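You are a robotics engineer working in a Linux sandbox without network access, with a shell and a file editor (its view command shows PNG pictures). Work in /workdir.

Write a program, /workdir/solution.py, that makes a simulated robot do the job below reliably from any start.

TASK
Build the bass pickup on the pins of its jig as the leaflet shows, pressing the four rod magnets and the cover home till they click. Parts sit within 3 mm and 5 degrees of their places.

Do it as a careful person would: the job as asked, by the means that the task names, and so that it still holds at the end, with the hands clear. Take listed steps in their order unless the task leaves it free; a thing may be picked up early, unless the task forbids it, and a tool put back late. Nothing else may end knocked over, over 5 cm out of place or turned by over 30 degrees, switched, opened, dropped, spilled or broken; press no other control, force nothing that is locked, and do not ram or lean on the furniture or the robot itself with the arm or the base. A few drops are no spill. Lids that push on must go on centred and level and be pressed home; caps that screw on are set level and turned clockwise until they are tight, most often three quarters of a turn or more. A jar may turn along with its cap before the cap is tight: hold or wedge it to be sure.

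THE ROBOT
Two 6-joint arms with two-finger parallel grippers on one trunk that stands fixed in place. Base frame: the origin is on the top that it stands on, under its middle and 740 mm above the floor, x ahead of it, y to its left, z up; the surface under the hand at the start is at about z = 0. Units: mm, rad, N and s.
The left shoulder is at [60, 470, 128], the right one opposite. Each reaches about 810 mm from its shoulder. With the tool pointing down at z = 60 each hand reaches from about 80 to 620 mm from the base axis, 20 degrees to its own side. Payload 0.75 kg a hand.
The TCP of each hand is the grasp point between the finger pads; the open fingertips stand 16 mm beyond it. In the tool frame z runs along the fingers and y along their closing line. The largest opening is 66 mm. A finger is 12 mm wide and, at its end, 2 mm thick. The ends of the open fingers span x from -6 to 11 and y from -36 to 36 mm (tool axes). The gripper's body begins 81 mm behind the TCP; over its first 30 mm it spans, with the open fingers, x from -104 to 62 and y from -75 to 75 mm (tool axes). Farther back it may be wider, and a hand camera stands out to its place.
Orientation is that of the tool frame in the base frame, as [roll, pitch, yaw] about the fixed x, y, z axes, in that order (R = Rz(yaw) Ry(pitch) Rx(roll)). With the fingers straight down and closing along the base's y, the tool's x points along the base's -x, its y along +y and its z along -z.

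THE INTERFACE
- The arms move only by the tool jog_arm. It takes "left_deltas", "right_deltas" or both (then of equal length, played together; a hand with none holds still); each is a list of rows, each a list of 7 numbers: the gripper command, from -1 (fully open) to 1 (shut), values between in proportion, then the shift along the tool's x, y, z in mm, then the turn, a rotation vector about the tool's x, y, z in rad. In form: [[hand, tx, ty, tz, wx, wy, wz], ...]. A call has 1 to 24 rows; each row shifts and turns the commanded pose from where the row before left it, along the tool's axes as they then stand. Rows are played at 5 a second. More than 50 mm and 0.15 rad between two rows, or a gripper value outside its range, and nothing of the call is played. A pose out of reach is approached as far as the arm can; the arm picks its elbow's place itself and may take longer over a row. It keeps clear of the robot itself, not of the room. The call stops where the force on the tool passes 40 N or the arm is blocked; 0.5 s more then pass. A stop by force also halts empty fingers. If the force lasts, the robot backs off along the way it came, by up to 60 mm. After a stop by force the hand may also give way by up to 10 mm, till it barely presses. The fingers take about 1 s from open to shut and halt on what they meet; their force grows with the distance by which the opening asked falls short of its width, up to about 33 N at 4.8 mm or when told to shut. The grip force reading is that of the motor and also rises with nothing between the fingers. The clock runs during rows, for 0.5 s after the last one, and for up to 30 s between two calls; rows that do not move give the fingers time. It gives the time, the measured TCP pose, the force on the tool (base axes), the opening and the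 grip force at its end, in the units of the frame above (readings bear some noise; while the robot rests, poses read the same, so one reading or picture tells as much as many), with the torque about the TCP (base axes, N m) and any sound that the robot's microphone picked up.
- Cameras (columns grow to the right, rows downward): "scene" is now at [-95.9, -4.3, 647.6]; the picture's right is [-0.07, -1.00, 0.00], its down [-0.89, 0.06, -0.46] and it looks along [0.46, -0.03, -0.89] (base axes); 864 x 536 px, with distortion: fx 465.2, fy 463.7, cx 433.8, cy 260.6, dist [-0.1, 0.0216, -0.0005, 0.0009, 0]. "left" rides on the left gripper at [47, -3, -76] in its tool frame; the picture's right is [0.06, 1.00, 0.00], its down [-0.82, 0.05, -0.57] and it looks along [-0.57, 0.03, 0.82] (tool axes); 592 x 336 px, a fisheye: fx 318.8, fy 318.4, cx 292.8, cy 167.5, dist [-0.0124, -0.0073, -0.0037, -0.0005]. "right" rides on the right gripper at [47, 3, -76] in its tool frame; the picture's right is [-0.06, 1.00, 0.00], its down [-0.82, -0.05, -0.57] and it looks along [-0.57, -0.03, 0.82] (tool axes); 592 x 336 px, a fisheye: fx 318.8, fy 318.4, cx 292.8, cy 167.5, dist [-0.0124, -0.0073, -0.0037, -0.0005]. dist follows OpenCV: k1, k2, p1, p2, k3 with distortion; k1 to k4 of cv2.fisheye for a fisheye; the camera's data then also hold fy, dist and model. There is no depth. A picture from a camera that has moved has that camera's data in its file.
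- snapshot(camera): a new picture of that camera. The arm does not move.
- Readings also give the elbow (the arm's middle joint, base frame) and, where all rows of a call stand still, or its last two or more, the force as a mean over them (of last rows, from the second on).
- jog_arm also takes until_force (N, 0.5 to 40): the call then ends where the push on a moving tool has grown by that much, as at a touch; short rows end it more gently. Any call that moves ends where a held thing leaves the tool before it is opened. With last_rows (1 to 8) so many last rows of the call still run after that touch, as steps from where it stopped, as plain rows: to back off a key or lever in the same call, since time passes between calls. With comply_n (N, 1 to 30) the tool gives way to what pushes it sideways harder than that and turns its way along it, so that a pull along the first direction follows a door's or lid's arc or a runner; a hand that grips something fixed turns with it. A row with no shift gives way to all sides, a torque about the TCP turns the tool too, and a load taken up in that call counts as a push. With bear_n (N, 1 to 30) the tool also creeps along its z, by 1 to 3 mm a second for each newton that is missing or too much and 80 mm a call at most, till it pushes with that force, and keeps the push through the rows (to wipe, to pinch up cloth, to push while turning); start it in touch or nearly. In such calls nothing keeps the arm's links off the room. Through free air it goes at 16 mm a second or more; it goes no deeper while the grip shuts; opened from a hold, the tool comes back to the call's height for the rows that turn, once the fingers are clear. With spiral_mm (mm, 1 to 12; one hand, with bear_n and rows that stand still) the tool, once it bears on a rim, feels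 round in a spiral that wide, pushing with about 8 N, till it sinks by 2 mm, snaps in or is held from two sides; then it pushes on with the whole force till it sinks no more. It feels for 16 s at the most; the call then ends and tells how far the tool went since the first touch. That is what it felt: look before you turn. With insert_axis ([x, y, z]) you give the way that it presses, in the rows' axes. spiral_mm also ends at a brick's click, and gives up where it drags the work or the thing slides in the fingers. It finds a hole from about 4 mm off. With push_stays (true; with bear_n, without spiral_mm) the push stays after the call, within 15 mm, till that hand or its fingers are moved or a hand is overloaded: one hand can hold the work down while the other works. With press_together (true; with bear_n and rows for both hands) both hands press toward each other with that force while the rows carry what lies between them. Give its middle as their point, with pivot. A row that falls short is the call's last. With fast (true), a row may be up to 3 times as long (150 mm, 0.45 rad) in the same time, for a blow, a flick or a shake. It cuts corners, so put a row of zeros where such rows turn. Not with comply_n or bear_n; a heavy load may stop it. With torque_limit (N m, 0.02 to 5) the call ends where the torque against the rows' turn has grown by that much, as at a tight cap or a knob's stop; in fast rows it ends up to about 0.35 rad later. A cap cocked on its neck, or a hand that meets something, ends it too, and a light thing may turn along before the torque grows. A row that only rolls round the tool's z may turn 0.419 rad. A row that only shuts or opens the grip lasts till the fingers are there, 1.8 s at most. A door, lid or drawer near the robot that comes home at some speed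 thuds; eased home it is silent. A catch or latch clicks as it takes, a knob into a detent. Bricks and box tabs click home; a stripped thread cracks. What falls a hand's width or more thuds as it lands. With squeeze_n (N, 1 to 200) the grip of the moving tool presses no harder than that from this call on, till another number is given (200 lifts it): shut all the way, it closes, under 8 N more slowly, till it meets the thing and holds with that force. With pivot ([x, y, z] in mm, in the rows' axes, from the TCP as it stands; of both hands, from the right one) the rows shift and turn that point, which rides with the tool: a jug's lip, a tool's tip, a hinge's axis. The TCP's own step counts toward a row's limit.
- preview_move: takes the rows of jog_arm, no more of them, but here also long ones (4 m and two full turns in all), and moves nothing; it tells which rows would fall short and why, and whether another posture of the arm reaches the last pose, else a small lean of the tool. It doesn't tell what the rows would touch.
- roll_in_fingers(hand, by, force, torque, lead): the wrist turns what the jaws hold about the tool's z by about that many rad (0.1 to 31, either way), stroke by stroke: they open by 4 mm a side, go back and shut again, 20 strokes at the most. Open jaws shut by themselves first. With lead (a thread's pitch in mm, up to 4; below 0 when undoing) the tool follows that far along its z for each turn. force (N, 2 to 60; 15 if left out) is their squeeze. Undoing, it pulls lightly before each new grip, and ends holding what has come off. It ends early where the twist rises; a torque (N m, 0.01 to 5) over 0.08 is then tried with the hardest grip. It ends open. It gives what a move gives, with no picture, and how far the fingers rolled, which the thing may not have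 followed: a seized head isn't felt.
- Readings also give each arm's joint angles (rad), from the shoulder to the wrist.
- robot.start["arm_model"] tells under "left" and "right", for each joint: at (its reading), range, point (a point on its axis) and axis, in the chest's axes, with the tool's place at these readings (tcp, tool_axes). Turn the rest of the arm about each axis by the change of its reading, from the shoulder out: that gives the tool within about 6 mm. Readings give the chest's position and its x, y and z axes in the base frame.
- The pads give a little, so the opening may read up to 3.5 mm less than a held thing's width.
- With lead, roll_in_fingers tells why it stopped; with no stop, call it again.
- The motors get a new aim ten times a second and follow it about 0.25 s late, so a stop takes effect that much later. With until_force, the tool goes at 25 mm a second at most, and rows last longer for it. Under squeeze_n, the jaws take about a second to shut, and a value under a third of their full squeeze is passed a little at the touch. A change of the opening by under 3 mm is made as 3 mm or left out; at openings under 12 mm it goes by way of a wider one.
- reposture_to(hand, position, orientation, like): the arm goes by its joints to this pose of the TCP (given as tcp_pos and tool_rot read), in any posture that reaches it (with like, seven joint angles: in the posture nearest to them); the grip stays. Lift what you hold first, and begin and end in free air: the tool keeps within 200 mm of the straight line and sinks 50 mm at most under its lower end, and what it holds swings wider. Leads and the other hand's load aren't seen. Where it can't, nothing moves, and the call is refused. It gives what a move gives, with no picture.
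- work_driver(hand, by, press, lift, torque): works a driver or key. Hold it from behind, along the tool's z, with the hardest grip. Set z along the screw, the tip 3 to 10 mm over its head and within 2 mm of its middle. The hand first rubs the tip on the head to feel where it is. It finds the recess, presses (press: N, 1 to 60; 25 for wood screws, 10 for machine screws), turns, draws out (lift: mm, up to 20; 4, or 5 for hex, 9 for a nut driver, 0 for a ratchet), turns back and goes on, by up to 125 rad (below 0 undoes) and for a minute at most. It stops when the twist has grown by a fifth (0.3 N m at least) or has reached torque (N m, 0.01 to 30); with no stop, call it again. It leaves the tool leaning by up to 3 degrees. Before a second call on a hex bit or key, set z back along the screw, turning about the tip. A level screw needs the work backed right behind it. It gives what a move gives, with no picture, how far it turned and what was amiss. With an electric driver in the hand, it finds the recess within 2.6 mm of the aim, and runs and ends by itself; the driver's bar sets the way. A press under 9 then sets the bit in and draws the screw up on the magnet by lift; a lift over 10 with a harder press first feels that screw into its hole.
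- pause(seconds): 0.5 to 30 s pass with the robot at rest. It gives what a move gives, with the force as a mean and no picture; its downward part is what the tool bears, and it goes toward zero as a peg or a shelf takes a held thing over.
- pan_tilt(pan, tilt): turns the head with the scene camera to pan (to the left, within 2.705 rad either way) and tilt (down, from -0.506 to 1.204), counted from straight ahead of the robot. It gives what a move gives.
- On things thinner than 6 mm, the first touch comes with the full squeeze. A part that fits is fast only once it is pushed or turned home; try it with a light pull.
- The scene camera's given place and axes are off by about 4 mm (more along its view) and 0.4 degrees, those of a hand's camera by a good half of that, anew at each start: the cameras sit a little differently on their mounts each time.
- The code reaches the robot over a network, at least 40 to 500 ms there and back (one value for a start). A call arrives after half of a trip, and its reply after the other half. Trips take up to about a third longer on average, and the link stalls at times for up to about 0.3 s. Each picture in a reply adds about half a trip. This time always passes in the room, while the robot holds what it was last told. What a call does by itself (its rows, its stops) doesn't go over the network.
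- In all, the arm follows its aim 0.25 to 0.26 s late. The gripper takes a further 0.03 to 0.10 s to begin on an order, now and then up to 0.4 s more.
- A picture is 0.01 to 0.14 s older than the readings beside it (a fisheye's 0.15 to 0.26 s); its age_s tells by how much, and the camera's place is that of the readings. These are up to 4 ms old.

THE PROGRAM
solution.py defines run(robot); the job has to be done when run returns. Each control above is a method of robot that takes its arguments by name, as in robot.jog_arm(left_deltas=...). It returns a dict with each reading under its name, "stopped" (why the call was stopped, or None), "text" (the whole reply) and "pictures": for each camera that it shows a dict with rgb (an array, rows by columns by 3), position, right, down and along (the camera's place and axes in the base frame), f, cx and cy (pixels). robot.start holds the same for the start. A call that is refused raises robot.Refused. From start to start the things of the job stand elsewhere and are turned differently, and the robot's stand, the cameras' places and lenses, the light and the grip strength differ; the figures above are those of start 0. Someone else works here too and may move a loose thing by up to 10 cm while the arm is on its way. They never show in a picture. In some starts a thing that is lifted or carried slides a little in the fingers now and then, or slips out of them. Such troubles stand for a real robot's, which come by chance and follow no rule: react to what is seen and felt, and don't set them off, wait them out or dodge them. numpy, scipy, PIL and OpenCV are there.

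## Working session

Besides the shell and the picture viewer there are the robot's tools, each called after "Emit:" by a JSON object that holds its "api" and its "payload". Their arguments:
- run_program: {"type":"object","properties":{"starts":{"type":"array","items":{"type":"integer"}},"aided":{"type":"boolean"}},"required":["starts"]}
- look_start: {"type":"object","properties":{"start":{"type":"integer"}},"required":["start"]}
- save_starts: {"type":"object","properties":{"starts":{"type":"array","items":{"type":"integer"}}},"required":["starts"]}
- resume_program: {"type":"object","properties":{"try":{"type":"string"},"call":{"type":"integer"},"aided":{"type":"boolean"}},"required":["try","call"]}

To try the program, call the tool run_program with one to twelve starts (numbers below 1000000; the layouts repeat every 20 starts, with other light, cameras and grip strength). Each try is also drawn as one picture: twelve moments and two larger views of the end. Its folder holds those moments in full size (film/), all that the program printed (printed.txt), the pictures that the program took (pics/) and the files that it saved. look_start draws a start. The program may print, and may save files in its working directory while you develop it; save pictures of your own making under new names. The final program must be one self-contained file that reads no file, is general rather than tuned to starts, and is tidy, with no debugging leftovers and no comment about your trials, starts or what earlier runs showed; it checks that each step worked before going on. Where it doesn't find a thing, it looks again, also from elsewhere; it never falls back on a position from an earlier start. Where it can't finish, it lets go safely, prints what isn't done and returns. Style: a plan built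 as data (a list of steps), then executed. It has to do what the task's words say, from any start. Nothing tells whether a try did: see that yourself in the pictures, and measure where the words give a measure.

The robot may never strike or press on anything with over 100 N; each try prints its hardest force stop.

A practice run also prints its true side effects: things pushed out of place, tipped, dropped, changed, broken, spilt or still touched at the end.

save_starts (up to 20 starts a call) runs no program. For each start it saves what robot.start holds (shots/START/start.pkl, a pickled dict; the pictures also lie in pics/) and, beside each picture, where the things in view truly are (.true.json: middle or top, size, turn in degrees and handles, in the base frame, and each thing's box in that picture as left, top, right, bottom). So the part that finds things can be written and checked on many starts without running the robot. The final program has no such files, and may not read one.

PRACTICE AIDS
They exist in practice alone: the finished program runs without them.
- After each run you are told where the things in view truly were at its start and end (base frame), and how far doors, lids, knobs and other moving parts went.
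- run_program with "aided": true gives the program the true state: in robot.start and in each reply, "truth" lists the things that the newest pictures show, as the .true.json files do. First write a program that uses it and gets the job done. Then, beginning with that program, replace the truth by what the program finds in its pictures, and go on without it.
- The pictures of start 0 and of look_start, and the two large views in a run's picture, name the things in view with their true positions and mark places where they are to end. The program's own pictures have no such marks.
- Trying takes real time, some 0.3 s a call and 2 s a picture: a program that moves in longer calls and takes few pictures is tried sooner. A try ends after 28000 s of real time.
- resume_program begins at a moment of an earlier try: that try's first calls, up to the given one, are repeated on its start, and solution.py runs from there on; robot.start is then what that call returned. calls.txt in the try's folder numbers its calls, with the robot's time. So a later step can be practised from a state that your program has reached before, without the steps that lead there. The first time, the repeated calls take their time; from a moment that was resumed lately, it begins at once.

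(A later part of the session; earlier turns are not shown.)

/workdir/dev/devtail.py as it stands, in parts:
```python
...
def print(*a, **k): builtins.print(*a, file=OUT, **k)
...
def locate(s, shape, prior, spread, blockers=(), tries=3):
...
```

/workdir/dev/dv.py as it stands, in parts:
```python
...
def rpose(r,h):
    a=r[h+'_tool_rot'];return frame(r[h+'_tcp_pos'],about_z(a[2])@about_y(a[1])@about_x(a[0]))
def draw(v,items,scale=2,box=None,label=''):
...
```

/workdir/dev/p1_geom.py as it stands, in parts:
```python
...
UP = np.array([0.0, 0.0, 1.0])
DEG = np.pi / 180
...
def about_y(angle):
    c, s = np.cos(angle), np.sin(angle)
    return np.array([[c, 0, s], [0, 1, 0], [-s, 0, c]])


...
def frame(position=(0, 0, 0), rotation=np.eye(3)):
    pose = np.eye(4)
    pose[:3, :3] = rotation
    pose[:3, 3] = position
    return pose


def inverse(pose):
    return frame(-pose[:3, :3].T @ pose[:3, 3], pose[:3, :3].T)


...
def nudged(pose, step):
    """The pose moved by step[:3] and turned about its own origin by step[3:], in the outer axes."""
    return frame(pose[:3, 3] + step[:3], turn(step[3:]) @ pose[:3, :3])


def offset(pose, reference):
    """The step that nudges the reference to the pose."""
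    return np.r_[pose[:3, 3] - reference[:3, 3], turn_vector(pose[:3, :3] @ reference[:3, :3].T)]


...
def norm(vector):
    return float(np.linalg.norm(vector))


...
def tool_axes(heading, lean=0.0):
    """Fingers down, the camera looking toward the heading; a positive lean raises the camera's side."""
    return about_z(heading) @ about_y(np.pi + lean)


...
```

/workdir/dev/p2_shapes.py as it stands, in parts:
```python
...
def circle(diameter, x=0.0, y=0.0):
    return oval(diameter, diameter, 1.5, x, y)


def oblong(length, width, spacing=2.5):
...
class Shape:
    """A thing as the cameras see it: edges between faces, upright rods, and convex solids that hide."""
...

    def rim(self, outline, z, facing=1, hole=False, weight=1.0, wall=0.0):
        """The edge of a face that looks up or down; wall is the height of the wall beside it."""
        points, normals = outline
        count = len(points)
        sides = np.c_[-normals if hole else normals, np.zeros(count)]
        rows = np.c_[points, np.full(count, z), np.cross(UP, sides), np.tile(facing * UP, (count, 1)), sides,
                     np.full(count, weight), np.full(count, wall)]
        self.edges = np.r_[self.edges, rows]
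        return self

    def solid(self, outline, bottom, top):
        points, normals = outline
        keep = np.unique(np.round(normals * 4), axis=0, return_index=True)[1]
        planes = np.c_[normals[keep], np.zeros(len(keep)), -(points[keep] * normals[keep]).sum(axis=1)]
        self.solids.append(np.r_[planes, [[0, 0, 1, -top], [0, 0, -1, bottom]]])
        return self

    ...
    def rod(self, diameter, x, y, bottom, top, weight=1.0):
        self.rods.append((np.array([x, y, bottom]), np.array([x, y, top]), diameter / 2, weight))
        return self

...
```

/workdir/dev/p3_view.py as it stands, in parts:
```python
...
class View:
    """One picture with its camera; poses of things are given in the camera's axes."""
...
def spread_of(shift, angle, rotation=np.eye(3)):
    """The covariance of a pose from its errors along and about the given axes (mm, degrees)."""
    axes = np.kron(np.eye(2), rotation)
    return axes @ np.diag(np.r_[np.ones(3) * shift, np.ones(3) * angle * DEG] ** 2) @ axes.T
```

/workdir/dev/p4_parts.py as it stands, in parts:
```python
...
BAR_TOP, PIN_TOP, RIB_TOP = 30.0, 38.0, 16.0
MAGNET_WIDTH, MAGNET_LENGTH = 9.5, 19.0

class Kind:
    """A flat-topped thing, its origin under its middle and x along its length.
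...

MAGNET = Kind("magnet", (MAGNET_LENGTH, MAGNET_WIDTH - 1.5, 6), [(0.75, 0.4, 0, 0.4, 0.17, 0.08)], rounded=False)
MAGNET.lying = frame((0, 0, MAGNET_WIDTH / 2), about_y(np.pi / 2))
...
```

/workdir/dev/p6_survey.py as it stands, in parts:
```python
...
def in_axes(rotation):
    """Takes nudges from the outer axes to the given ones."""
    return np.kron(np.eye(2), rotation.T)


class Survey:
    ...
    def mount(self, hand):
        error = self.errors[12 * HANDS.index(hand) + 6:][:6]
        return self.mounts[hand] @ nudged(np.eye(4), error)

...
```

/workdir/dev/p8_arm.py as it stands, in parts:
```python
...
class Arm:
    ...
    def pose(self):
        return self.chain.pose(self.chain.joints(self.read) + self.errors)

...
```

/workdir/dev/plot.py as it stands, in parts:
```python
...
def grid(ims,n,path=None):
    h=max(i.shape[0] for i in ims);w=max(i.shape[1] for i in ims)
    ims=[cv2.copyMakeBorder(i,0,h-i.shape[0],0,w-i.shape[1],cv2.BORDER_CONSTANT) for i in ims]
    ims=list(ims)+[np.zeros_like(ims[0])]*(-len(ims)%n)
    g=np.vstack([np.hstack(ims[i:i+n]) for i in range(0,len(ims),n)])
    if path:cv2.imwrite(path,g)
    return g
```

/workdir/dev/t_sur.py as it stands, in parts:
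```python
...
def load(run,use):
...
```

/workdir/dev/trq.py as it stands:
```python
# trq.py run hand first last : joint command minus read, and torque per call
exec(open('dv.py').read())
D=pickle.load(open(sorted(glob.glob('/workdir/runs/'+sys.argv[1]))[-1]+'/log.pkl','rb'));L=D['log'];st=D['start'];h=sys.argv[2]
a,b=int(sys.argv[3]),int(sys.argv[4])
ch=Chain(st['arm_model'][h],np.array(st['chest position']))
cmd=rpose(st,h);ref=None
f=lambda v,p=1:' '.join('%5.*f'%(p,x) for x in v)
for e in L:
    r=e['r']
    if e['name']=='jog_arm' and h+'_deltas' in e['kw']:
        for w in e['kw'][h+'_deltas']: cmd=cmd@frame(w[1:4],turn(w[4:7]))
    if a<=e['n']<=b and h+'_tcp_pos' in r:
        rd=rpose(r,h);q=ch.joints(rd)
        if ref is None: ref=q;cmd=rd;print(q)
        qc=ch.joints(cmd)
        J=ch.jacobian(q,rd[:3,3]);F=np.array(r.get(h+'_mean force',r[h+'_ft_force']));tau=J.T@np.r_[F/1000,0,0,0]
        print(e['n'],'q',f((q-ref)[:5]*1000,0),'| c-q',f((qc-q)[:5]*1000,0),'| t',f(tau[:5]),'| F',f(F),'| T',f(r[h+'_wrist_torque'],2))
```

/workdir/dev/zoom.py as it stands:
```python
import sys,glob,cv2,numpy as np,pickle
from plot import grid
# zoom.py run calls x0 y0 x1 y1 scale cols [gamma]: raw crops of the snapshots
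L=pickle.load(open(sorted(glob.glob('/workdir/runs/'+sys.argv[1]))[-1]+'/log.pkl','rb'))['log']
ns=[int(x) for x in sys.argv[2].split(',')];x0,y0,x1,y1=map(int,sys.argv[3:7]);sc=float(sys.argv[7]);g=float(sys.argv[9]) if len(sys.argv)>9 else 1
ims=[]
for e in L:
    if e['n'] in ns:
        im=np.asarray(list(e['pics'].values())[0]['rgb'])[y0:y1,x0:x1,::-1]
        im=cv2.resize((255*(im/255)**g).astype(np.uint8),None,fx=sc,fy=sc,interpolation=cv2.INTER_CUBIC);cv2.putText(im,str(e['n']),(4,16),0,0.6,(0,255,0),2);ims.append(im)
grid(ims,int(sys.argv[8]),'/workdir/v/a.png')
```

View /workdir/start0/pics/000_scene.png

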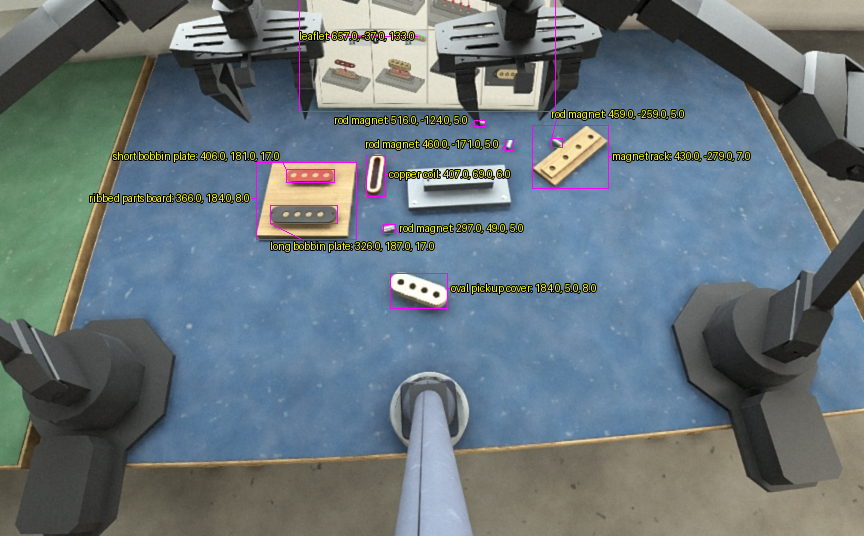

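```bash
cd /workdir/dev; cut -c1-230 ../runs/019_start118/out.txt | head -90; ls ../runs/019_start118/o; cat dv.py; python3 - <<'E'
import pickle
L=pickle.load(open('/workdir/runs/019_start118/log.pkl','rb'))['log']
print([(e['n'],e['tag']) for e in L if e['name']=='snapshot'])
E
```

```text
   #7 snapshot stopped None {'taken': ''}
   #11 snapshot stopped None {'taken': ''}
left cal 300 0 70 match 0.92
   #15 snapshot stopped None {'taken': ''}
left cal 150 42 70 match 0.92
   #19 snapshot stopped None {'taken': ''}
left cal 210 -35 70 match 0.76
   #28 snapshot stopped None {'taken': ''}
left cal 30 -15 70 match 0.93
[-0.29 -0.05  0.05  1.13 -1.15  0.01 -1.13 -1.36  0.76  0.06  0.03  0.04] [323.14 -21.29   0.04]
   #34 snapshot stopped None {'taken': ''}
right cal 60 0 70 match 0.94
   #38 snapshot stopped None {'taken': ''}
right cal 150 -35 70 match 0.76
   #42 snapshot stopped None {'taken': ''}
right cal 210 42 70 match 0.93
   #51 snapshot stopped None {'taken': ''}
right cal 300 -15 70 match 0.92
[-1.94 -0.19 -0.03  1.52  3.63  0.51  1.91  1.1  -1.81 -0.15  0.05  0.01] [318.88 -23.4    0.04]
long plate left heading 283 lean 0 along 0 dir 0 cost 0.32
   #57 snapshot stopped None {'taken': ''}
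 sight True [232.01 175.49  15.9 ]
   #59 snapshot stopped None {'taken': ''}
 sight True [231.95 175.52  16.26]
 at grasp True 5 [ 0.11 -0.33  0.24  0.75  0.14  0.17] [-0.2  1.4  2.7]
   #65 snapshot stopped None {'taken': ''}
 opening 30.9 18.0
   #68 snapshot stopped None {'taken': ''}
 load True [ 4.2   0.03 11.65] [ 0.33  0.03 -0.25 -0.52 -0.28  0.06] 30.9
   #72 snapshot stopped None {'taken': ''}
  look True jig 0.98/43 rel [ 1.64  0.4  39.39 -0.12  0.22  0.16] kin [ 1.31  0.18 39.42 -0.22  0.27  0.14] slid [-0.1  -0.18  0.31]
   #74 snapshot stopped None {'taken': ''}
  look True jig 0.97/43 rel [-0.58 -0.02 21.94 -0.28  0.29 -0.14] kin [-0.63 -0.11 22.3  -0.36  0.3  -0.1 ] slid [ 0.07 -0.17  0.08]
 steer True 8
   #83 snapshot stopped None {'taken': ''}
  look True jig 0.94/48 rel [ 0.56  0.04 10.45  0.31 -0.1  -0.2 ] kin [-0.17 -0.18 10.62  0.24 -0.06 -0.23] slid [-0.12  0.14 -0.09]
   0 [-0.25  0.12  8.13  0.01  0.24 -0.22] [ 3.3 -5.8  3.7]
   1 [ 0.05 -0.78  7.25 -0.22  0.13 -0.21] [ 0.9 -2.4  3.7]
   2 [ 0.15 -1.08  6.25 -0.22  0.13 -0.21] [ 1.3 -2.6  3.4]
   3 [-0.24  0.03  2.65 -0.22  0.13 -0.19] [ 3.5 -5.8  3.6]
   4 [-0.13  0.03  0.96 -0.27  0.13 -0.19] [ 4.  -7.8  8.6]
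   5 [-0.13  0.03  0.87 -0.39  0.13 -0.18] [ 3.9 -7.8 13.5]
   6 [-0.13 -0.07  0.88 -0.51  0.02 -0.18] [ 3.3 -6.7 14. ]
   7 [ 0.17 -0.46  0.69 -0.68 -0.09 -0.12] [ 3.4 -7.6 15.7]
   #92 snapshot stopped None {'taken': ''}
  look True jig 0.93/56 rel [-0.16 -0.08  0.39 -0.31 -0.56 -0.12] kin [-0.46 -0.25  0.54 -0.4  -0.53 -0.1 ] slid [-0.16  0.22 -1.22]
   #95 snapshot stopped None {'taken': ''}
 placed True [-0.32  0.02  0.29  0.09 -0.76 -0.24]
magnet right heading 240 lean -40 along -4 dir 180 cost 1.23
   #101 snapshot stopped None {'taken': ''}
 sight True [ 373.48 -209.47    4.9 ]
   #103 snapshot stopped None {'taken': ''}
 sight False [ 373.48 -209.47    4.9 ]
 at grasp False 6 [ 0.4   0.68  1.97  0.53 -0.58 -0.11] [12.1 13.3  2. ]
   #110 snapshot stopped None {'taken': ''}
 opening 8.2 22.4
   #113 snapshot stopped None {'taken': ''}
 load True [ 2.39  1.12 15.2 ] [-0.58  1.12 -0.32  0.17  1.04  0.25] 8.2
   #118 snapshot stopped None {'taken': ''}
  look True jig 0.79/63 rel [-0.16 -0.12 40.21  0.2   0.86  0.08] kin [-0.04  1.35 40.94  0.25  0.94  0.09] slid [-0.18  0.04  0.85]
   #120 snapshot stopped None {'taken': ''}
  look True jig 0.77/93 rel [-0.32 -1.16 13.34 -0.24  0.09  0.12] kin [ 0.07  0.09 13.94 -0.19  0.11  0.12] slid [ 0.19 -0.02  0.14]
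 steer False 12
   #133 snapshot stopped None {'taken': ''}
  look True jig 0.84/109 rel [-0.51 -2.51  4.75 -0.26  0.43  0.07] kin [-0.48 -1.2   5.2  -0.23  0.47  0.1 ] slid [-0.12 -0.11  0.07]
   0 [-1.19  0.32  5.07  0.63  0.06  0.03] [0.5  2.19 5.41]
   1 [-0.56  0.15  4.93  0.74 -0.22  0.24] [-0.45  1.37  5.13]
   2 [-0.52  0.19  4.91  0.87 -0.15  0.2 ] [-2.5  -1.41  7.73]
   3 [-0.24  0.48  5.04  1.15 -0.28  0.17] [-2.87 -2.5   8.67]
   4 [ 0.78  0.96  4.82  1.5  -0.37  0.24] [-2.92 -2.23 10.29]
   5 [ 1.1   1.86  4.68  1.85 -0.46  0.19] [-3.25 -4.36 13.2 ]
   6 [ 1.68  2.62  4.53  2.35 -0.75  0.2 ] [-2.46 -2.65 14.21]
   7 [ 2.12  3.51  4.19  2.69 -0.76  0.06] [-2.8  -4.65 15.99]
   8 [ 2.43  3.98  4.04  2.97 -0.88  0.14] [-3.4  -5.13 16.79]
   9 [ 2.56  4.39  3.89  3.27 -1.05  0.05] [-3.93 -4.19 17.92]
   10 [ 3.07  5.15  3.11  3.48 -1.14  0.06] [-5.28 -6.44 19.45]
   11 [ 3.39  5.73  2.45  3.71 -1.26  0.08] [-5.76 -6.66 20.47]
   #147 snapshot stopped None {'taken': ''}
  look True jig 0.77/92 rel [-6.71  1.96  3.09  1.3   3.7   0.09] kin [-6.56  3.22  3.62  1.32  3.65  0.08] slid [ 0.47  0.07 -0.07]
   #150 snapshot stopped None {'taken': ''}
 placed False [ 0.03 -0.06 -0.    0.   -0.    0.02]
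magnet right heading 0 lean -40 along -4 dir 180 cost 1.60
   #155 snapshot stopped None {'taken': ''}
 sight True [ 437.94 -255.25    4.39]
   #157 snapshot stopped None {'taken': ''}
 sight True [ 438.04 -255.45    4.38]
 at grasp False 6 [-0.36  0.89  2.88 -0.   -0.03  0.31] [9.4 4.8 2.5]
   #164 snapshot stopped None {'taken': ''}
 opening 8.2 20.3
   #167 snapshot stopped None {'taken': ''}
o001_cal.jpg
o002_cal.jpg
o003_cal.jpg
o004_cal.jpg
o005_cal.jpg
o006_cal.jpg
o007_cal.jpg
o008_cal.jpg
o009_pick.jpg
o010_pick.jpg
o011_pick.jpg
o012_held.jpg
o013_seat.jpg
o014_seat.jpg
o015_seat.jpg
o016_seat.jpg
o017_check.jpg
o018_pick.jpg
o019_pick.jpg
o020_pick.jpg
o021_held.jpg
o022_seat.jpg
o023_seat.jpg
o024_seat.jpg
o025_seat.jpg
o026_check.jpg
o027_pick.jpg
o028_pick.jpg
o029_pick.jpg
o030_held.jpg
o031_seat.jpg
o032_seat.jpg
o033_seat.jpg
o034_seat.jpg
o035_check.jpg
import pickle,glob,sys,json,os,time
for f in ['p1_geom','p2_shapes','p3_view','p4_parts','p5_chart','p6_survey','p7_bench','p8_arm']: exec(open('/workdir/dev/'+f+'.py').read())
from plot import *
np.set_printoptions(precision=2,suppress=True,linewidth=200)
def rpose(r,h):
    a=r[h+'_tool_rot'];return frame(r[h+'_tcp_pos'],about_z(a[2])@about_y(a[1])@about_x(a[0]))
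def draw(v,items,scale=2,box=None,label=''):
    im=cv2.resize(v.rgb[:,:,::-1].astype(np.uint8),None,fx=scale,fy=scale,interpolation=cv2.INTER_CUBIC)
    for k,(shape,pose,bl) in enumerate(items):
        _,px,_,w=v.contour(shape,pose,bl)
        for p,ww in zip(px,w):
            c=[(0,255,0),(255,0,255),(0,255,255),(255,255,0)][k%4] if ww>0.35 else (0,0,255)
            cv2.circle(im,tuple(int(x) for x in ((p+0.5)*scale-0.5)*16),12,c,-1,cv2.LINE_AA,4)
    if box: im=im[int(box[1]*scale):int(box[3]*scale),int(box[0]*scale):int(box[2]*scale)].copy()
    cv2.putText(im,label,(4,im.shape[0]-6),0,0.5,(0,255,255),1,cv2.LINE_AA)
    return im
[(7, ''), (11, 'cal'), (15, 'cal'), (19, 'cal'), (28, 'cal'), (34, 'cal'), (38, 'cal'), (42, 'cal'), (51, 'cal'), (57, 'pick'), (59, 'pick'), (65, 'pick'), (68, 'held'), (72, 'seat'), (74, 'seat'), (83, 'seat'), (92, 'seat'), (95, 'check'), (101, 'pick'), (103, 'pick'), (110, 'pick'), (113, 'held'), (118, 'seat'), (120, 'seat'), (133, 'seat'), (147, 'seat'), (150, 'check'), (155, 'pick'), (157, 'pick'), (164, 'pick'), (167, 'held'), (171, 'seat'), (173, 'seat'), (180, 'seat'), (183, 'seat'), (186, 'check')]
```

```bash
cd /workdir/dev; python3 zoom.py '019*' 101,103,110,113,118,120,133,147,150 170 0 420 260 1.8 3 0.8
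```

```text
(no output)
```

View /workdir/v/a.png

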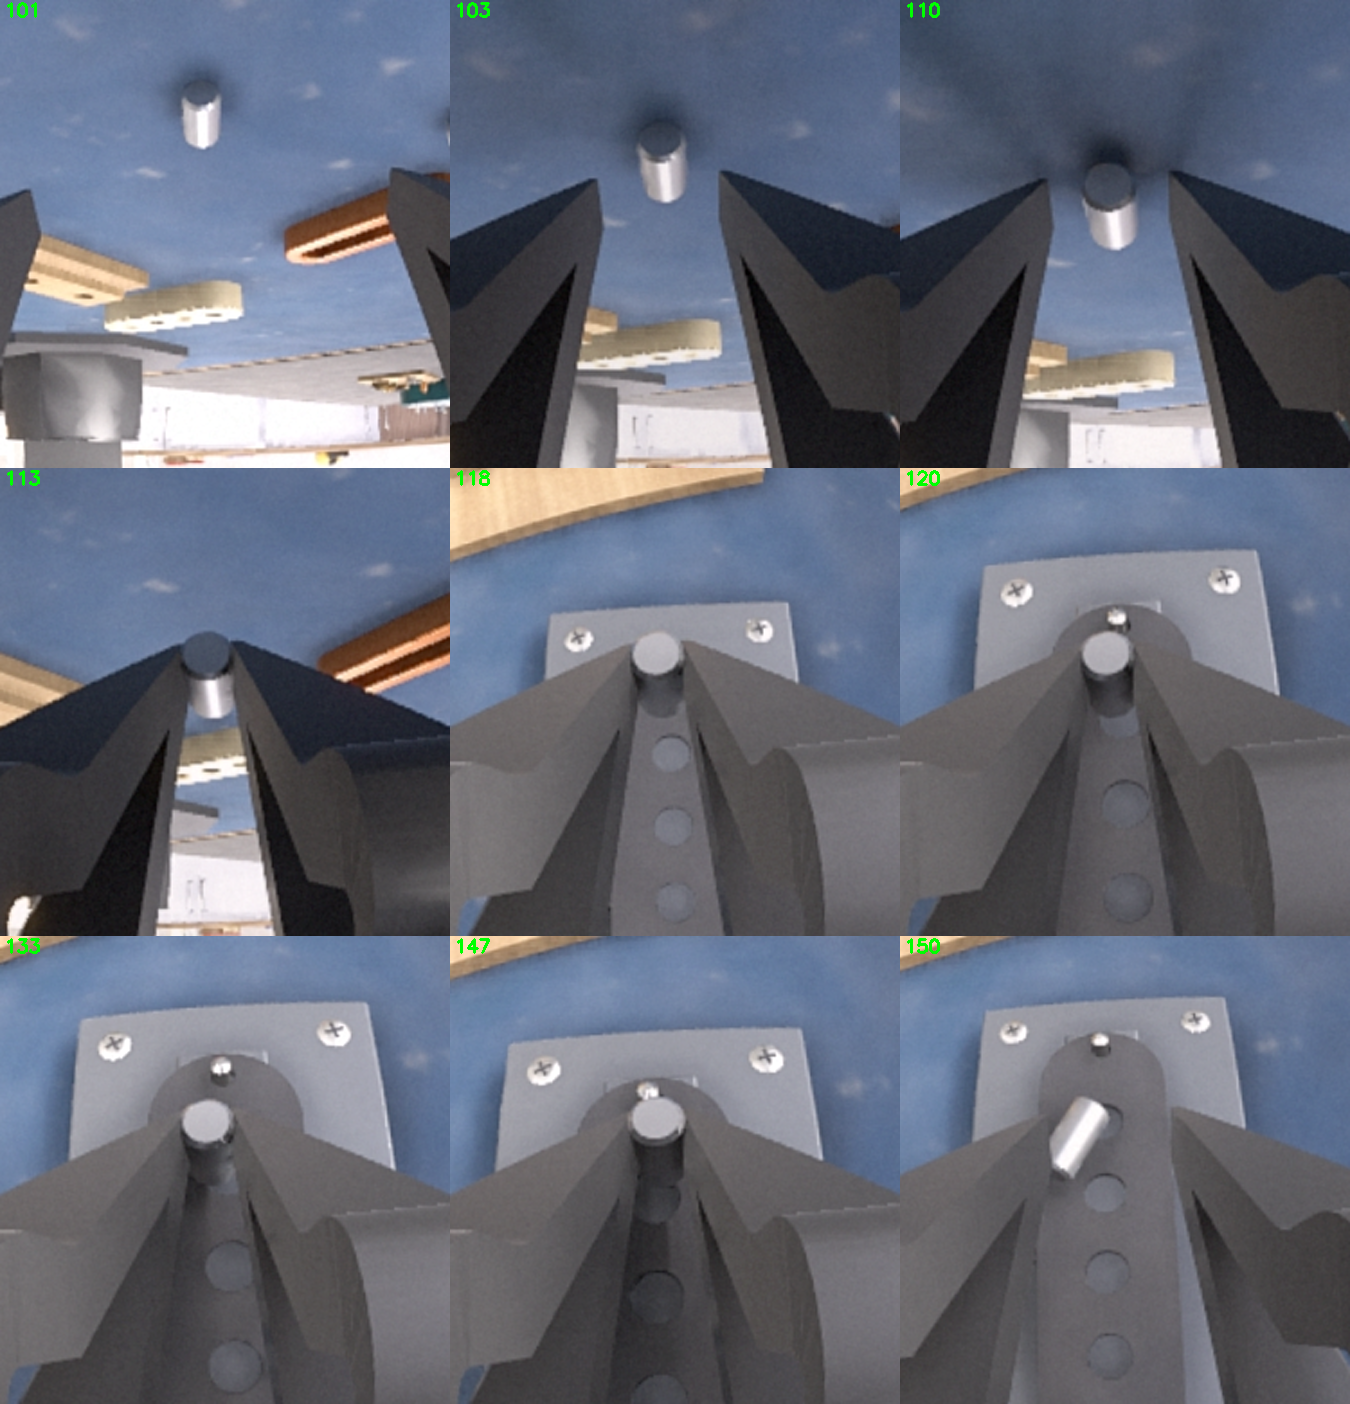

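```bash
cd /workdir/dev; python3 trq.py '019*' right 119 138 | cut -c1-170; python3 trq.py '019*' right 102 110| cut -c1-170;  python3 trq.py '019*' left 73 91| cut -c1-170; python3 - <<'E'
import pickle
L=pickle.load(open('/workdir/runs/020_start118/log.pkl','rb'))['log']
print([(e['n'],e['tag']) for e,f in zip(L[1:],L) if e['tag']!=f['tag']])
for e in L:
    if e['r'].get('stopped') and e['name']=='jog_arm': print(e['n'], e['r']['text'][:600]); break
E
```

```text
[0.92 0.4  1.86 1.26 0.45 1.41]
119 q     0     0     0     0     0 | c-q     0     0     0     0     0 | t  -0.8  -1.8  -1.7   0.3  -0.4 | F   2.1   0.6   3.1 | T  0.02  0.18  0.24
121 q    -0    15    -1     8     2 | c-q    -3    -1    -9    -1    -1 | t  -0.2  -1.1   0.2  -0.0   0.2 | F  -1.4  -3.4   2.7 | T  0.02  0.11  0.20
122 q    -0    18     0    15    -0 | c-q    -1     2   -16    -6     0 | t   0.3  -0.7   2.3  -0.4   0.9 | F  -5.2  -8.5   2.8 | T -0.02  0.16  0.21
123 q    -0    20    -1    18     0 | c-q    -4     3   -14    -4     1 | t   0.4  -1.6   1.1  -0.2   0.8 | F  -4.3  -6.5   4.2 | T  0.00  0.05  0.12
124 q     0    20    -2    17    -1 | c-q    -5    -5   -14   -18     5 | t   0.9  -1.3   0.5  -0.0   0.7 | F  -3.6  -3.1   3.1 | T  0.09  0.05 -0.02
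125 q     1    20    -4     4    -1 | c-q    -5   -11   -12   -19     6 | t   0.9  -0.9   0.1   0.0   0.5 | F  -2.5  -1.2   2.1 | T  0.11 -0.05 -0.18
126 q     2    19    -8   -19    -2 | c-q    -5   -15   -11   -10     8 | t   0.2  -0.6  -0.0   0.0   0.2 | F  -1.0  -1.1   1.4 | T  0.11  0.01 -0.11
127 q     1    19   -10   -31     1 | c-q    -1   -20   -13   -14     7 | t   0.8   0.1   0.0   0.0   0.3 | F  -1.2   1.1  -0.2 | T  0.13 -0.14 -0.22
128 q     1    18   -12   -44     3 | c-q    -3   -20   -14    -9     8 | t   0.3   1.2   1.0  -0.2   0.1 | F  -0.8  -0.1  -2.2 | T  0.10 -0.18 -0.27
129 q     2    18   -11   -44     3 | c-q    -4   -20   -16   -14     9 | t   0.4   1.2   0.8  -0.1   0.1 | F  -0.6   0.5  -2.3 | T  0.06 -0.18 -0.21
130 q     2    17   -12   -48     2 | c-q    -2   -18   -15    -5     7 | t   0.2   0.1  -0.3   0.1  -0.1 | F   0.4   1.4  -0.4 | T -0.02 -0.04 -0.01
131 q     1    17   -13   -50     4 | c-q    -1   -21   -15   -10     6 | t  -0.2   1.1   0.7  -0.1  -0.1 | F   0.4   0.0  -2.2 | T  0.00 -0.03 -0.12
132 q     2    19     9    58    -6 | c-q    -1    -3    -1   -10    -2 | t  -0.4  -2.5  -2.8   0.5  -0.3 | F   2.6   3.2   4.2 | T  0.09  0.16  0.22
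134 q     3    18    10    56    -8 | c-q    -2    -2    -1    -8     1 | t  -0.7  -2.9  -3.1   0.5  -0.4 | F   3.0   2.9   4.9 | T  0.18  0.22  0.21
135 q     2    18    12    69    -9 | c-q    -7     2    -6   -18     5 | t   0.3  -3.0  -2.6   0.5   0.1 | F   0.5   2.2   5.4 | T  0.09  0.00  0.04
136 q     1    19    13    75    -8 | c-q    -8     5    -3   -11     4 | t   0.6  -2.8  -2.1   0.4   0.3 | F  -0.5   1.4   5.1 | T  0.00 -0.03  0.01
137 q     0    19    13    81    -7 | c-q    -9     8    -3    -9     3 | t   0.8  -3.8  -1.8   0.4   0.6 | F  -2.5  -1.4   7.7 | T  0.06 -0.04 -0.03
138 q    -0    20    15    96    -7 | c-q    -8    14    -3    -7     2 | t   0.7  -4.3  -1.8   0.4   0.7 | F  -2.9  -2.5   8.7 | T  0.06 -0.02  0.05
[ 0.8   0.85  1.05 -0.18  1.87  2.91]
102 q     0     0     0     0     0 | c-q     0     0     0     0     0 | t   0.9  -0.8  -4.0   0.0  -3.0 | F  11.2  12.6  -2.1 | T -0.22  0.11  0.01
104 q    -3     1    30     1   -30 | c-q     1    -3     9    -0    -5 | t   0.3  -0.8  -4.2  -0.3  -3.1 | F  12.6  12.0  -2.7 | T -0.21  0.15  0.01
105 q    -3    -5    56     2   -51 | c-q     2    -3     5     0    -3 | t   0.7  -0.7  -3.6  -0.0  -2.7 | F   9.9  10.9  -2.4 | T -0.20  0.14 -0.03
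106 q    -3    -8    60     2   -56 | c-q     2     0     9     0    -5 | t   1.0  -1.3  -4.1   0.1  -2.7 | F  10.3  12.3  -1.4 | T -0.22  0.13  0.00
107 q    -4   -12    66     3   -62 | c-q     2     3    11    -1    -6 | t   0.5  -1.5  -4.3  -0.2  -2.7 | F  11.4  11.5  -0.8 | T -0.19  0.15  0.01
108 q    -4   -18    74     3   -72 | c-q     2     9    11    -1    -3 | t   0.7  -2.7  -5.3  -0.2  -2.9 | F  12.7  13.3   1.3 | T -0.17  0.17  0.00
109 q    -3   -22    80     3   -79 | c-q     1    13    13    -1    -4 | t   0.8  -2.9  -5.3  -0.2  -2.7 | F  12.1  13.3   2.0 | T -0.16  0.20 -0.03
[ 1.08  0.77  0.93 -0.02  1.44  2.63]
73 q     0     0     0     0     0 | c-q     0     0     0     0     0 | t   0.2  -2.2  -1.8   0.1  -0.6 | F   1.1  -2.9   3.7 | T  0.25  0.07  0.00
75 q     0     5    15    -0   -20 | c-q    -2    -3     3     0    -0 | t   0.0  -2.1  -1.7   0.0  -0.5 | F   1.2  -2.4   3.5 | T  0.27  0.04  0.00
76 q    -1     5    16     2   -20 | c-q    -1     1    -2    -2     0 | t  -0.5  -2.2  -1.7  -0.2  -0.5 | F   1.8  -1.6   3.7 | T  0.24  0.03  0.06
77 q    -0    10    16     2   -20 | c-q    -2     0    -5    -2    -0 | t   0.4  -0.8   0.4   0.1   0.8 | F  -2.5   3.1   1.9 | T  0.21  0.06 -0.03
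78 q    -0    10    16     1   -20 | c-q    -3    -4    -7    -2     6 | t   0.2   1.1   2.6   0.1   1.9 | F  -5.0   8.3  -0.7 | T -0.10 -0.12  0.01
79 q    -0     9    17     1   -18 | c-q    -4    -6    -8    -1     5 | t   0.2   1.5   3.2   0.1   2.3 | F  -6.0  10.1  -1.2 | T -0.13 -0.15  0.01
80 q    -0    10    16     1   -18 | c-q    -4    -3    -1    -1    -4 | t  -0.5   0.4   1.9  -0.2   1.7 | F  -3.2   7.7   0.4 | T  0.15  0.02  0.00
81 q    -1    12    15     1   -22 | c-q    -4    -5     3    -2    -3 | t  -0.1  -0.9   0.3  -0.0   0.8 | F  -1.7   3.4   2.2 | T  0.20  0.07  0.03
82 q    -1    13    15     1   -22 | c-q    -4   -12    -1    -1     7 | t   0.4  -0.1   0.1   0.2   0.1 | F  -1.0   0.2   0.3 | T -0.17 -0.14  0.01
84 q    -0    11    26     1   -32 | c-q    -0    -6    -1    -2     1 | t  -0.1  -2.6  -2.8  -0.0  -1.3 | F   3.3  -5.8   3.7 | T  0.30  0.08 -0.02
85 q    -0    12    27     2   -39 | c-q    -3    -3     5    -2    -2 | t   0.2  -2.2  -1.7   0.1  -0.5 | F   0.9  -2.4   3.7 | T  0.23  0.08 -0.03
86 q     0    15    27     2   -40 | c-q    -4    -7    13    -2    -7 | t   0.1  -2.1  -1.7   0.0  -0.6 | F   1.3  -2.6   3.4 | T  0.23  0.04  0.00
87 q    -0    12    43     2   -54 | c-q    -4    -8     5    -2     3 | t  -0.2  -2.5  -2.8  -0.1  -1.4 | F   3.5  -5.8   3.6 | T  0.19  0.03  0.09
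88 q    -1    13    47     2   -60 | c-q    -4    -6     8    -2    -2 | t   0.1  -5.5  -4.8  -0.0  -1.8 | F   4.0  -7.8   8.6 | T  0.23  0.16 -0.01
89 q    -1    12    50     3   -64 | c-q    -3    -2    11    -3    -8 | t   0.2  -8.2  -6.2   0.0  -1.8 | F   3.9  -7.8  13.5 | T  0.21  0.19  0.02
90 q    -1    10    54     2   -68 | c-q    -3     3    11    -3   -10 | t   0.2  -8.3  -6.1   0.0  -1.5 | F   3.3  -6.7  14.0 | T  0.22  0.14 -0.01
91 q    -1     9    56     2   -73 | c-q    -3     6    11    -2    -9 | t   0.4  -9.4  -6.8   0.1  -1.7 | F   3.4  -7.6  15.7 | T  0.23  0.13  0.01
[(5, 'travel'), (9, 'touch'), (22, 'press'), (41, 'lift'), (44, 'touch'), (56, 'bear'), (60, 'lift'), (62, 'travel'), (67, 'touch'), (87, 'press'), (106, 'lift'), (109, 'touch'), (122, 'bear'), (126, 'lift'), (128, 'travel'), (133, 'touch'), (147, 'press'), (166, 'lift'), (169, 'touch'), (179, 'bear'), (183, 'lift'), (188, 'travel'), (192, 'touch'), (205, 'press'), (224, 'lift'), (227, 'touch'), (236, 'bear'), (240, 'lift')]
26 time: 33.7
left_tcp_pos: [283.6, 471.4, 283.2]
left_tool_rot: [-3.129, 0.188, 3.141]
left_ft_force: [-0.2, -1.1, -1.4]
left_mean force: [1.49, 0.0, -0.24]
left_wrist_torque: [0.09, -0.19, 0.07]
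left_opening: 66.0
left_grip_force: 0.0
left_joint angles: [-0.023, -0.552, 0.0, 1.904, 0.017, 1.602, -0.023]
left_elbow: [-47.0, 468.0, 415.2]
right_tcp_pos: [397.7, -99.5, 15.8]
right_tool_rot: [-3.138, 0.007, -1.573]
right_ft_force: [-6.0, -6.4, -0.9]
right_mean force: [-9.71, -7.66, 38.44]
right_wrist_torque: [0.21, -0.12, -0.05]
right_opening: 0.0
right_grip_force: 0.0
right_joint angles: [0.831, 0
```

```bash
cd /workdir/dev; python3 - <<'E'
import re
s=open('p2_shapes.py').read()
old=s[s.index("    def rim("):s.index("    def solid(")]
new='''    def rim(self, outline, z, facing=1, hole=False, weight=1.0, wall=0.0, slopes=(0, 90)):
        """The edge between a face that looks up or down and a wall of the given height, each with its slope."""
        points, normals = outline
        count = len(points)
        sides = np.c_[-normals if hole else normals, np.zeros(count)]
        faces = [facing * UP * np.cos(slope * DEG) + sides * np.sin(slope * DEG) for slope in slopes]
        rows = np.c_[points, np.full(count, z), np.cross(UP, sides), faces[0], faces[1],
                     np.full(count, weight), np.full(count, wall)]
        self.edges = np.r_[self.edges, rows]
        return self

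'''
open('p2_shapes.py','w').write(s.replace(old,new))
s=open('p4_parts.py').read()
old=s[s.index('MAGNET = Kind('):s.index('WOOD =')]
new='''MAGNET = Kind("magnet", (MAGNET_LENGTH, MAGNET_WIDTH, 6), [(0.75, 0.4, 0, 0.4, 0.17, 0.08)])
MAGNET.outline = oblong(MAGNET_LENGTH, MAGNET_WIDTH - 1.5)
MAGNET.lying = frame((0, 0, MAGNET_WIDTH / 2), about_y(np.pi / 2))
MAGNET.shape = Shape().rod(MAGNET_WIDTH, 0, 0, 1 - MAGNET_LENGTH / 2, MAGNET_LENGTH / 2 - 1)
MAGNET.shape.solid(circle(MAGNET_WIDTH), -MAGNET_LENGTH / 2, MAGNET_LENGTH / 2)
for end in (-1, 1):
    MAGNET.shape.rim(circle(MAGNET_WIDTH - 2 * BEVEL), end * MAGNET_LENGTH / 2, end, slopes=(0, 45))
    MAGNET.shape.rim(circle(MAGNET_WIDTH), end * (MAGNET_LENGTH / 2 - BEVEL), end, slopes=(45, 90))

'''
s=s.replace(old,new).replace("MAGNET_WIDTH, MAGNET_LENGTH = 9.5, 19.0","MAGNET_WIDTH, MAGNET_LENGTH, BEVEL = 9.5, 19.0, 0.6")
open('p4_parts.py','w').write(s)
E
cat > t13.py <<'E'
exec(open('dv.py').read())
D=pickle.load(open('/workdir/runs/019_start118/log.pkl','rb'));L=D['log'];st=D['start']
h='right';mount=inverse(rpose(st,h))@View(st['pictures'][h]).pose@nudged(np.eye(4),np.r_[1.91,1.1,-1.81,-0.15*DEG,0,0])
def dg(s): return s*[1,1,1,1/DEG,1/DEG,1/DEG]
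ims=[]
for n in (113,118,120,133,167,171,173,180):
    v=View([e for e in L if e['n']==n][0]['pics'][h])
    hold=frame([2.4,0.5,15.2],about_y(-50*DEG))
    hold=frame([2.4,0.5,15.2],(tool_axes(0,-40*DEG).T@about_y(np.pi/2)))
    ax=in_axes(mount[:3,:3]);spread=ax@spread_of(2.5,[0.5,3,0.5])@ax.T
    fit=v.locate(MAGNET.shape,inverse(mount)@hold,spread,[])
    print(n,'%.2f %.0f'%(fit.match,fit.support),dg(offset(mount@fit.pose,hold)),fit.pose[:3,3],norm(fit.pose[:3,3]))
    ims.append(draw(v,[(MAGNET.shape,fit.pose,[])],5,(255,75,315,150),str(n)))
grid(ims,4,'/workdir/v/a.png')
E
python3 t13.py
```

```text
113 0.58 31 [-0.05  0.44  0.61 -0.01 -0.15 -0.01] [ -2.17 -16.83 102.03] 103.43447944107335
118 0.51 27 [0.07 0.08 0.5  0.   0.25 0.  ] [ -2.53 -16.85 101.89] 103.30437988113206
120 0.51 27 [-0.05  0.51  0.6   0.02  0.47  0.02] [ -2.1  -16.83 102.03] 103.42646339542853
133 0.52 27 [0.02 0.6  0.36 0.   0.5  0.  ] [ -2.02 -16.75 101.79] 103.17887441292406
167 0.55 29 [ 1.37  0.28  0.59 -0.   -0.75 -0.  ] [ -2.41 -17.97 101.21] 102.81992283744081
171 0.70 37 [ 1.12  0.42  0.97  0.   -0.05 -0.  ] [ -2.26 -17.99 101.66] 103.26526148079196
173 0.66 35 [ 1.01  0.43  1.16  0.01 -0.08  0.02] [ -2.24 -18.01 101.88] 103.48124552319786
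180 0.70 37 [1.13 0.4  0.98 0.   0.02 0.  ] [ -2.28 -18.   101.66] 103.26842832089935
```

View /workdir/v/a.png

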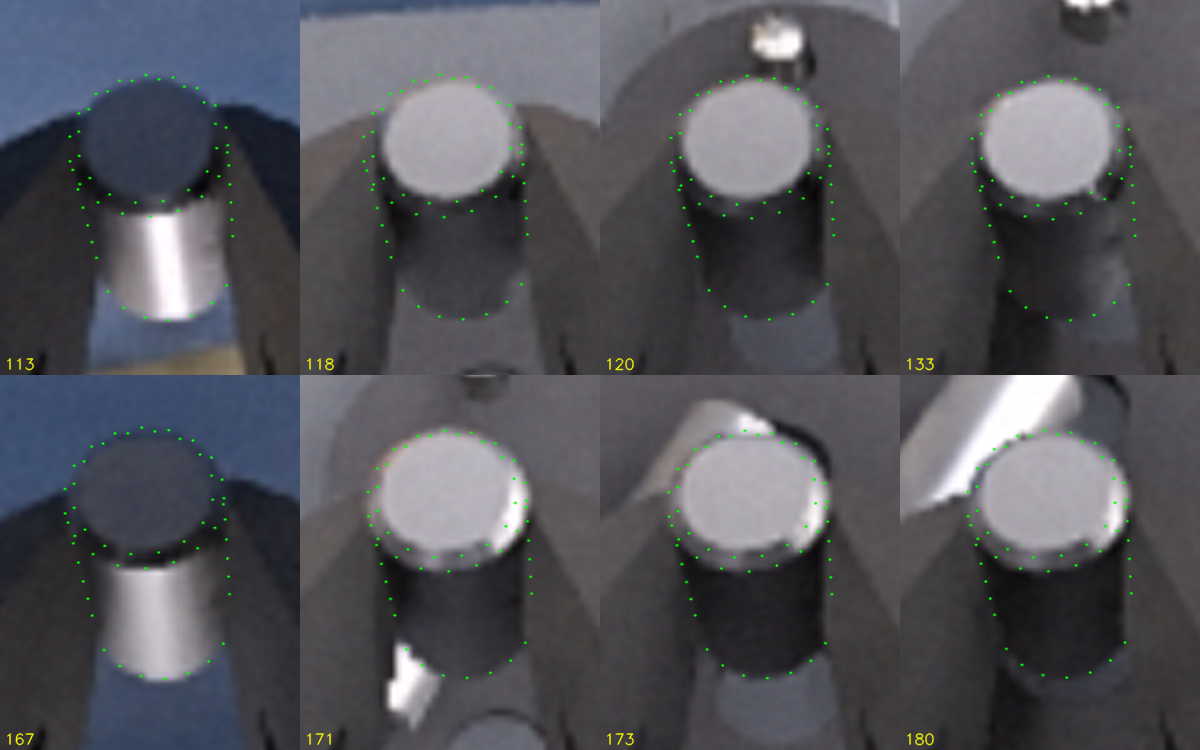

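```bash
cd /workdir/dev; sed -i 's/BEVEL = 9.5, 19.0, 0.6/BEVEL = 9.5, 19.0, 0.82/' p4_parts.py; python3 t13.py
```

```text
113 0.66 35 [ 0.15  0.46  0.29 -0.   -0.66 -0.  ] [ -2.16 -16.8  101.66] 103.06264281095014
118 0.62 33 [-0.21  0.43  0.97 -0.01 -0.44 -0.01] [ -2.17 -16.91 102.43] 103.83680665440176
120 0.61 33 [ 0.08  0.49  0.48  0.01 -0.26  0.01] [ -2.13 -16.86 101.86] 103.26352930871293
133 0.59 31 [ 0.14  0.57  0.28 -0.01 -0.18 -0.01] [ -2.06 -16.8  101.65] 103.04926535783864
167 0.60 32 [ 1.37  0.37  0.55  0.02 -1.09  0.02] [ -2.32 -17.95 101.18] 102.78469349399435
171 0.78 41 [ 1.11  0.4   1.05 -0.   -0.75 -0.01] [ -2.28 -18.02 101.73] 103.34182252810035
173 0.75 40 [ 1.1   0.42  1.05  0.01 -0.77  0.01] [ -2.26 -18.02 101.73] 103.34141500594956
180 0.76 40 [ 1.18  0.41  0.96  0.01 -0.55  0.01] [ -2.27 -18.03 101.62] 103.22764187541615
```

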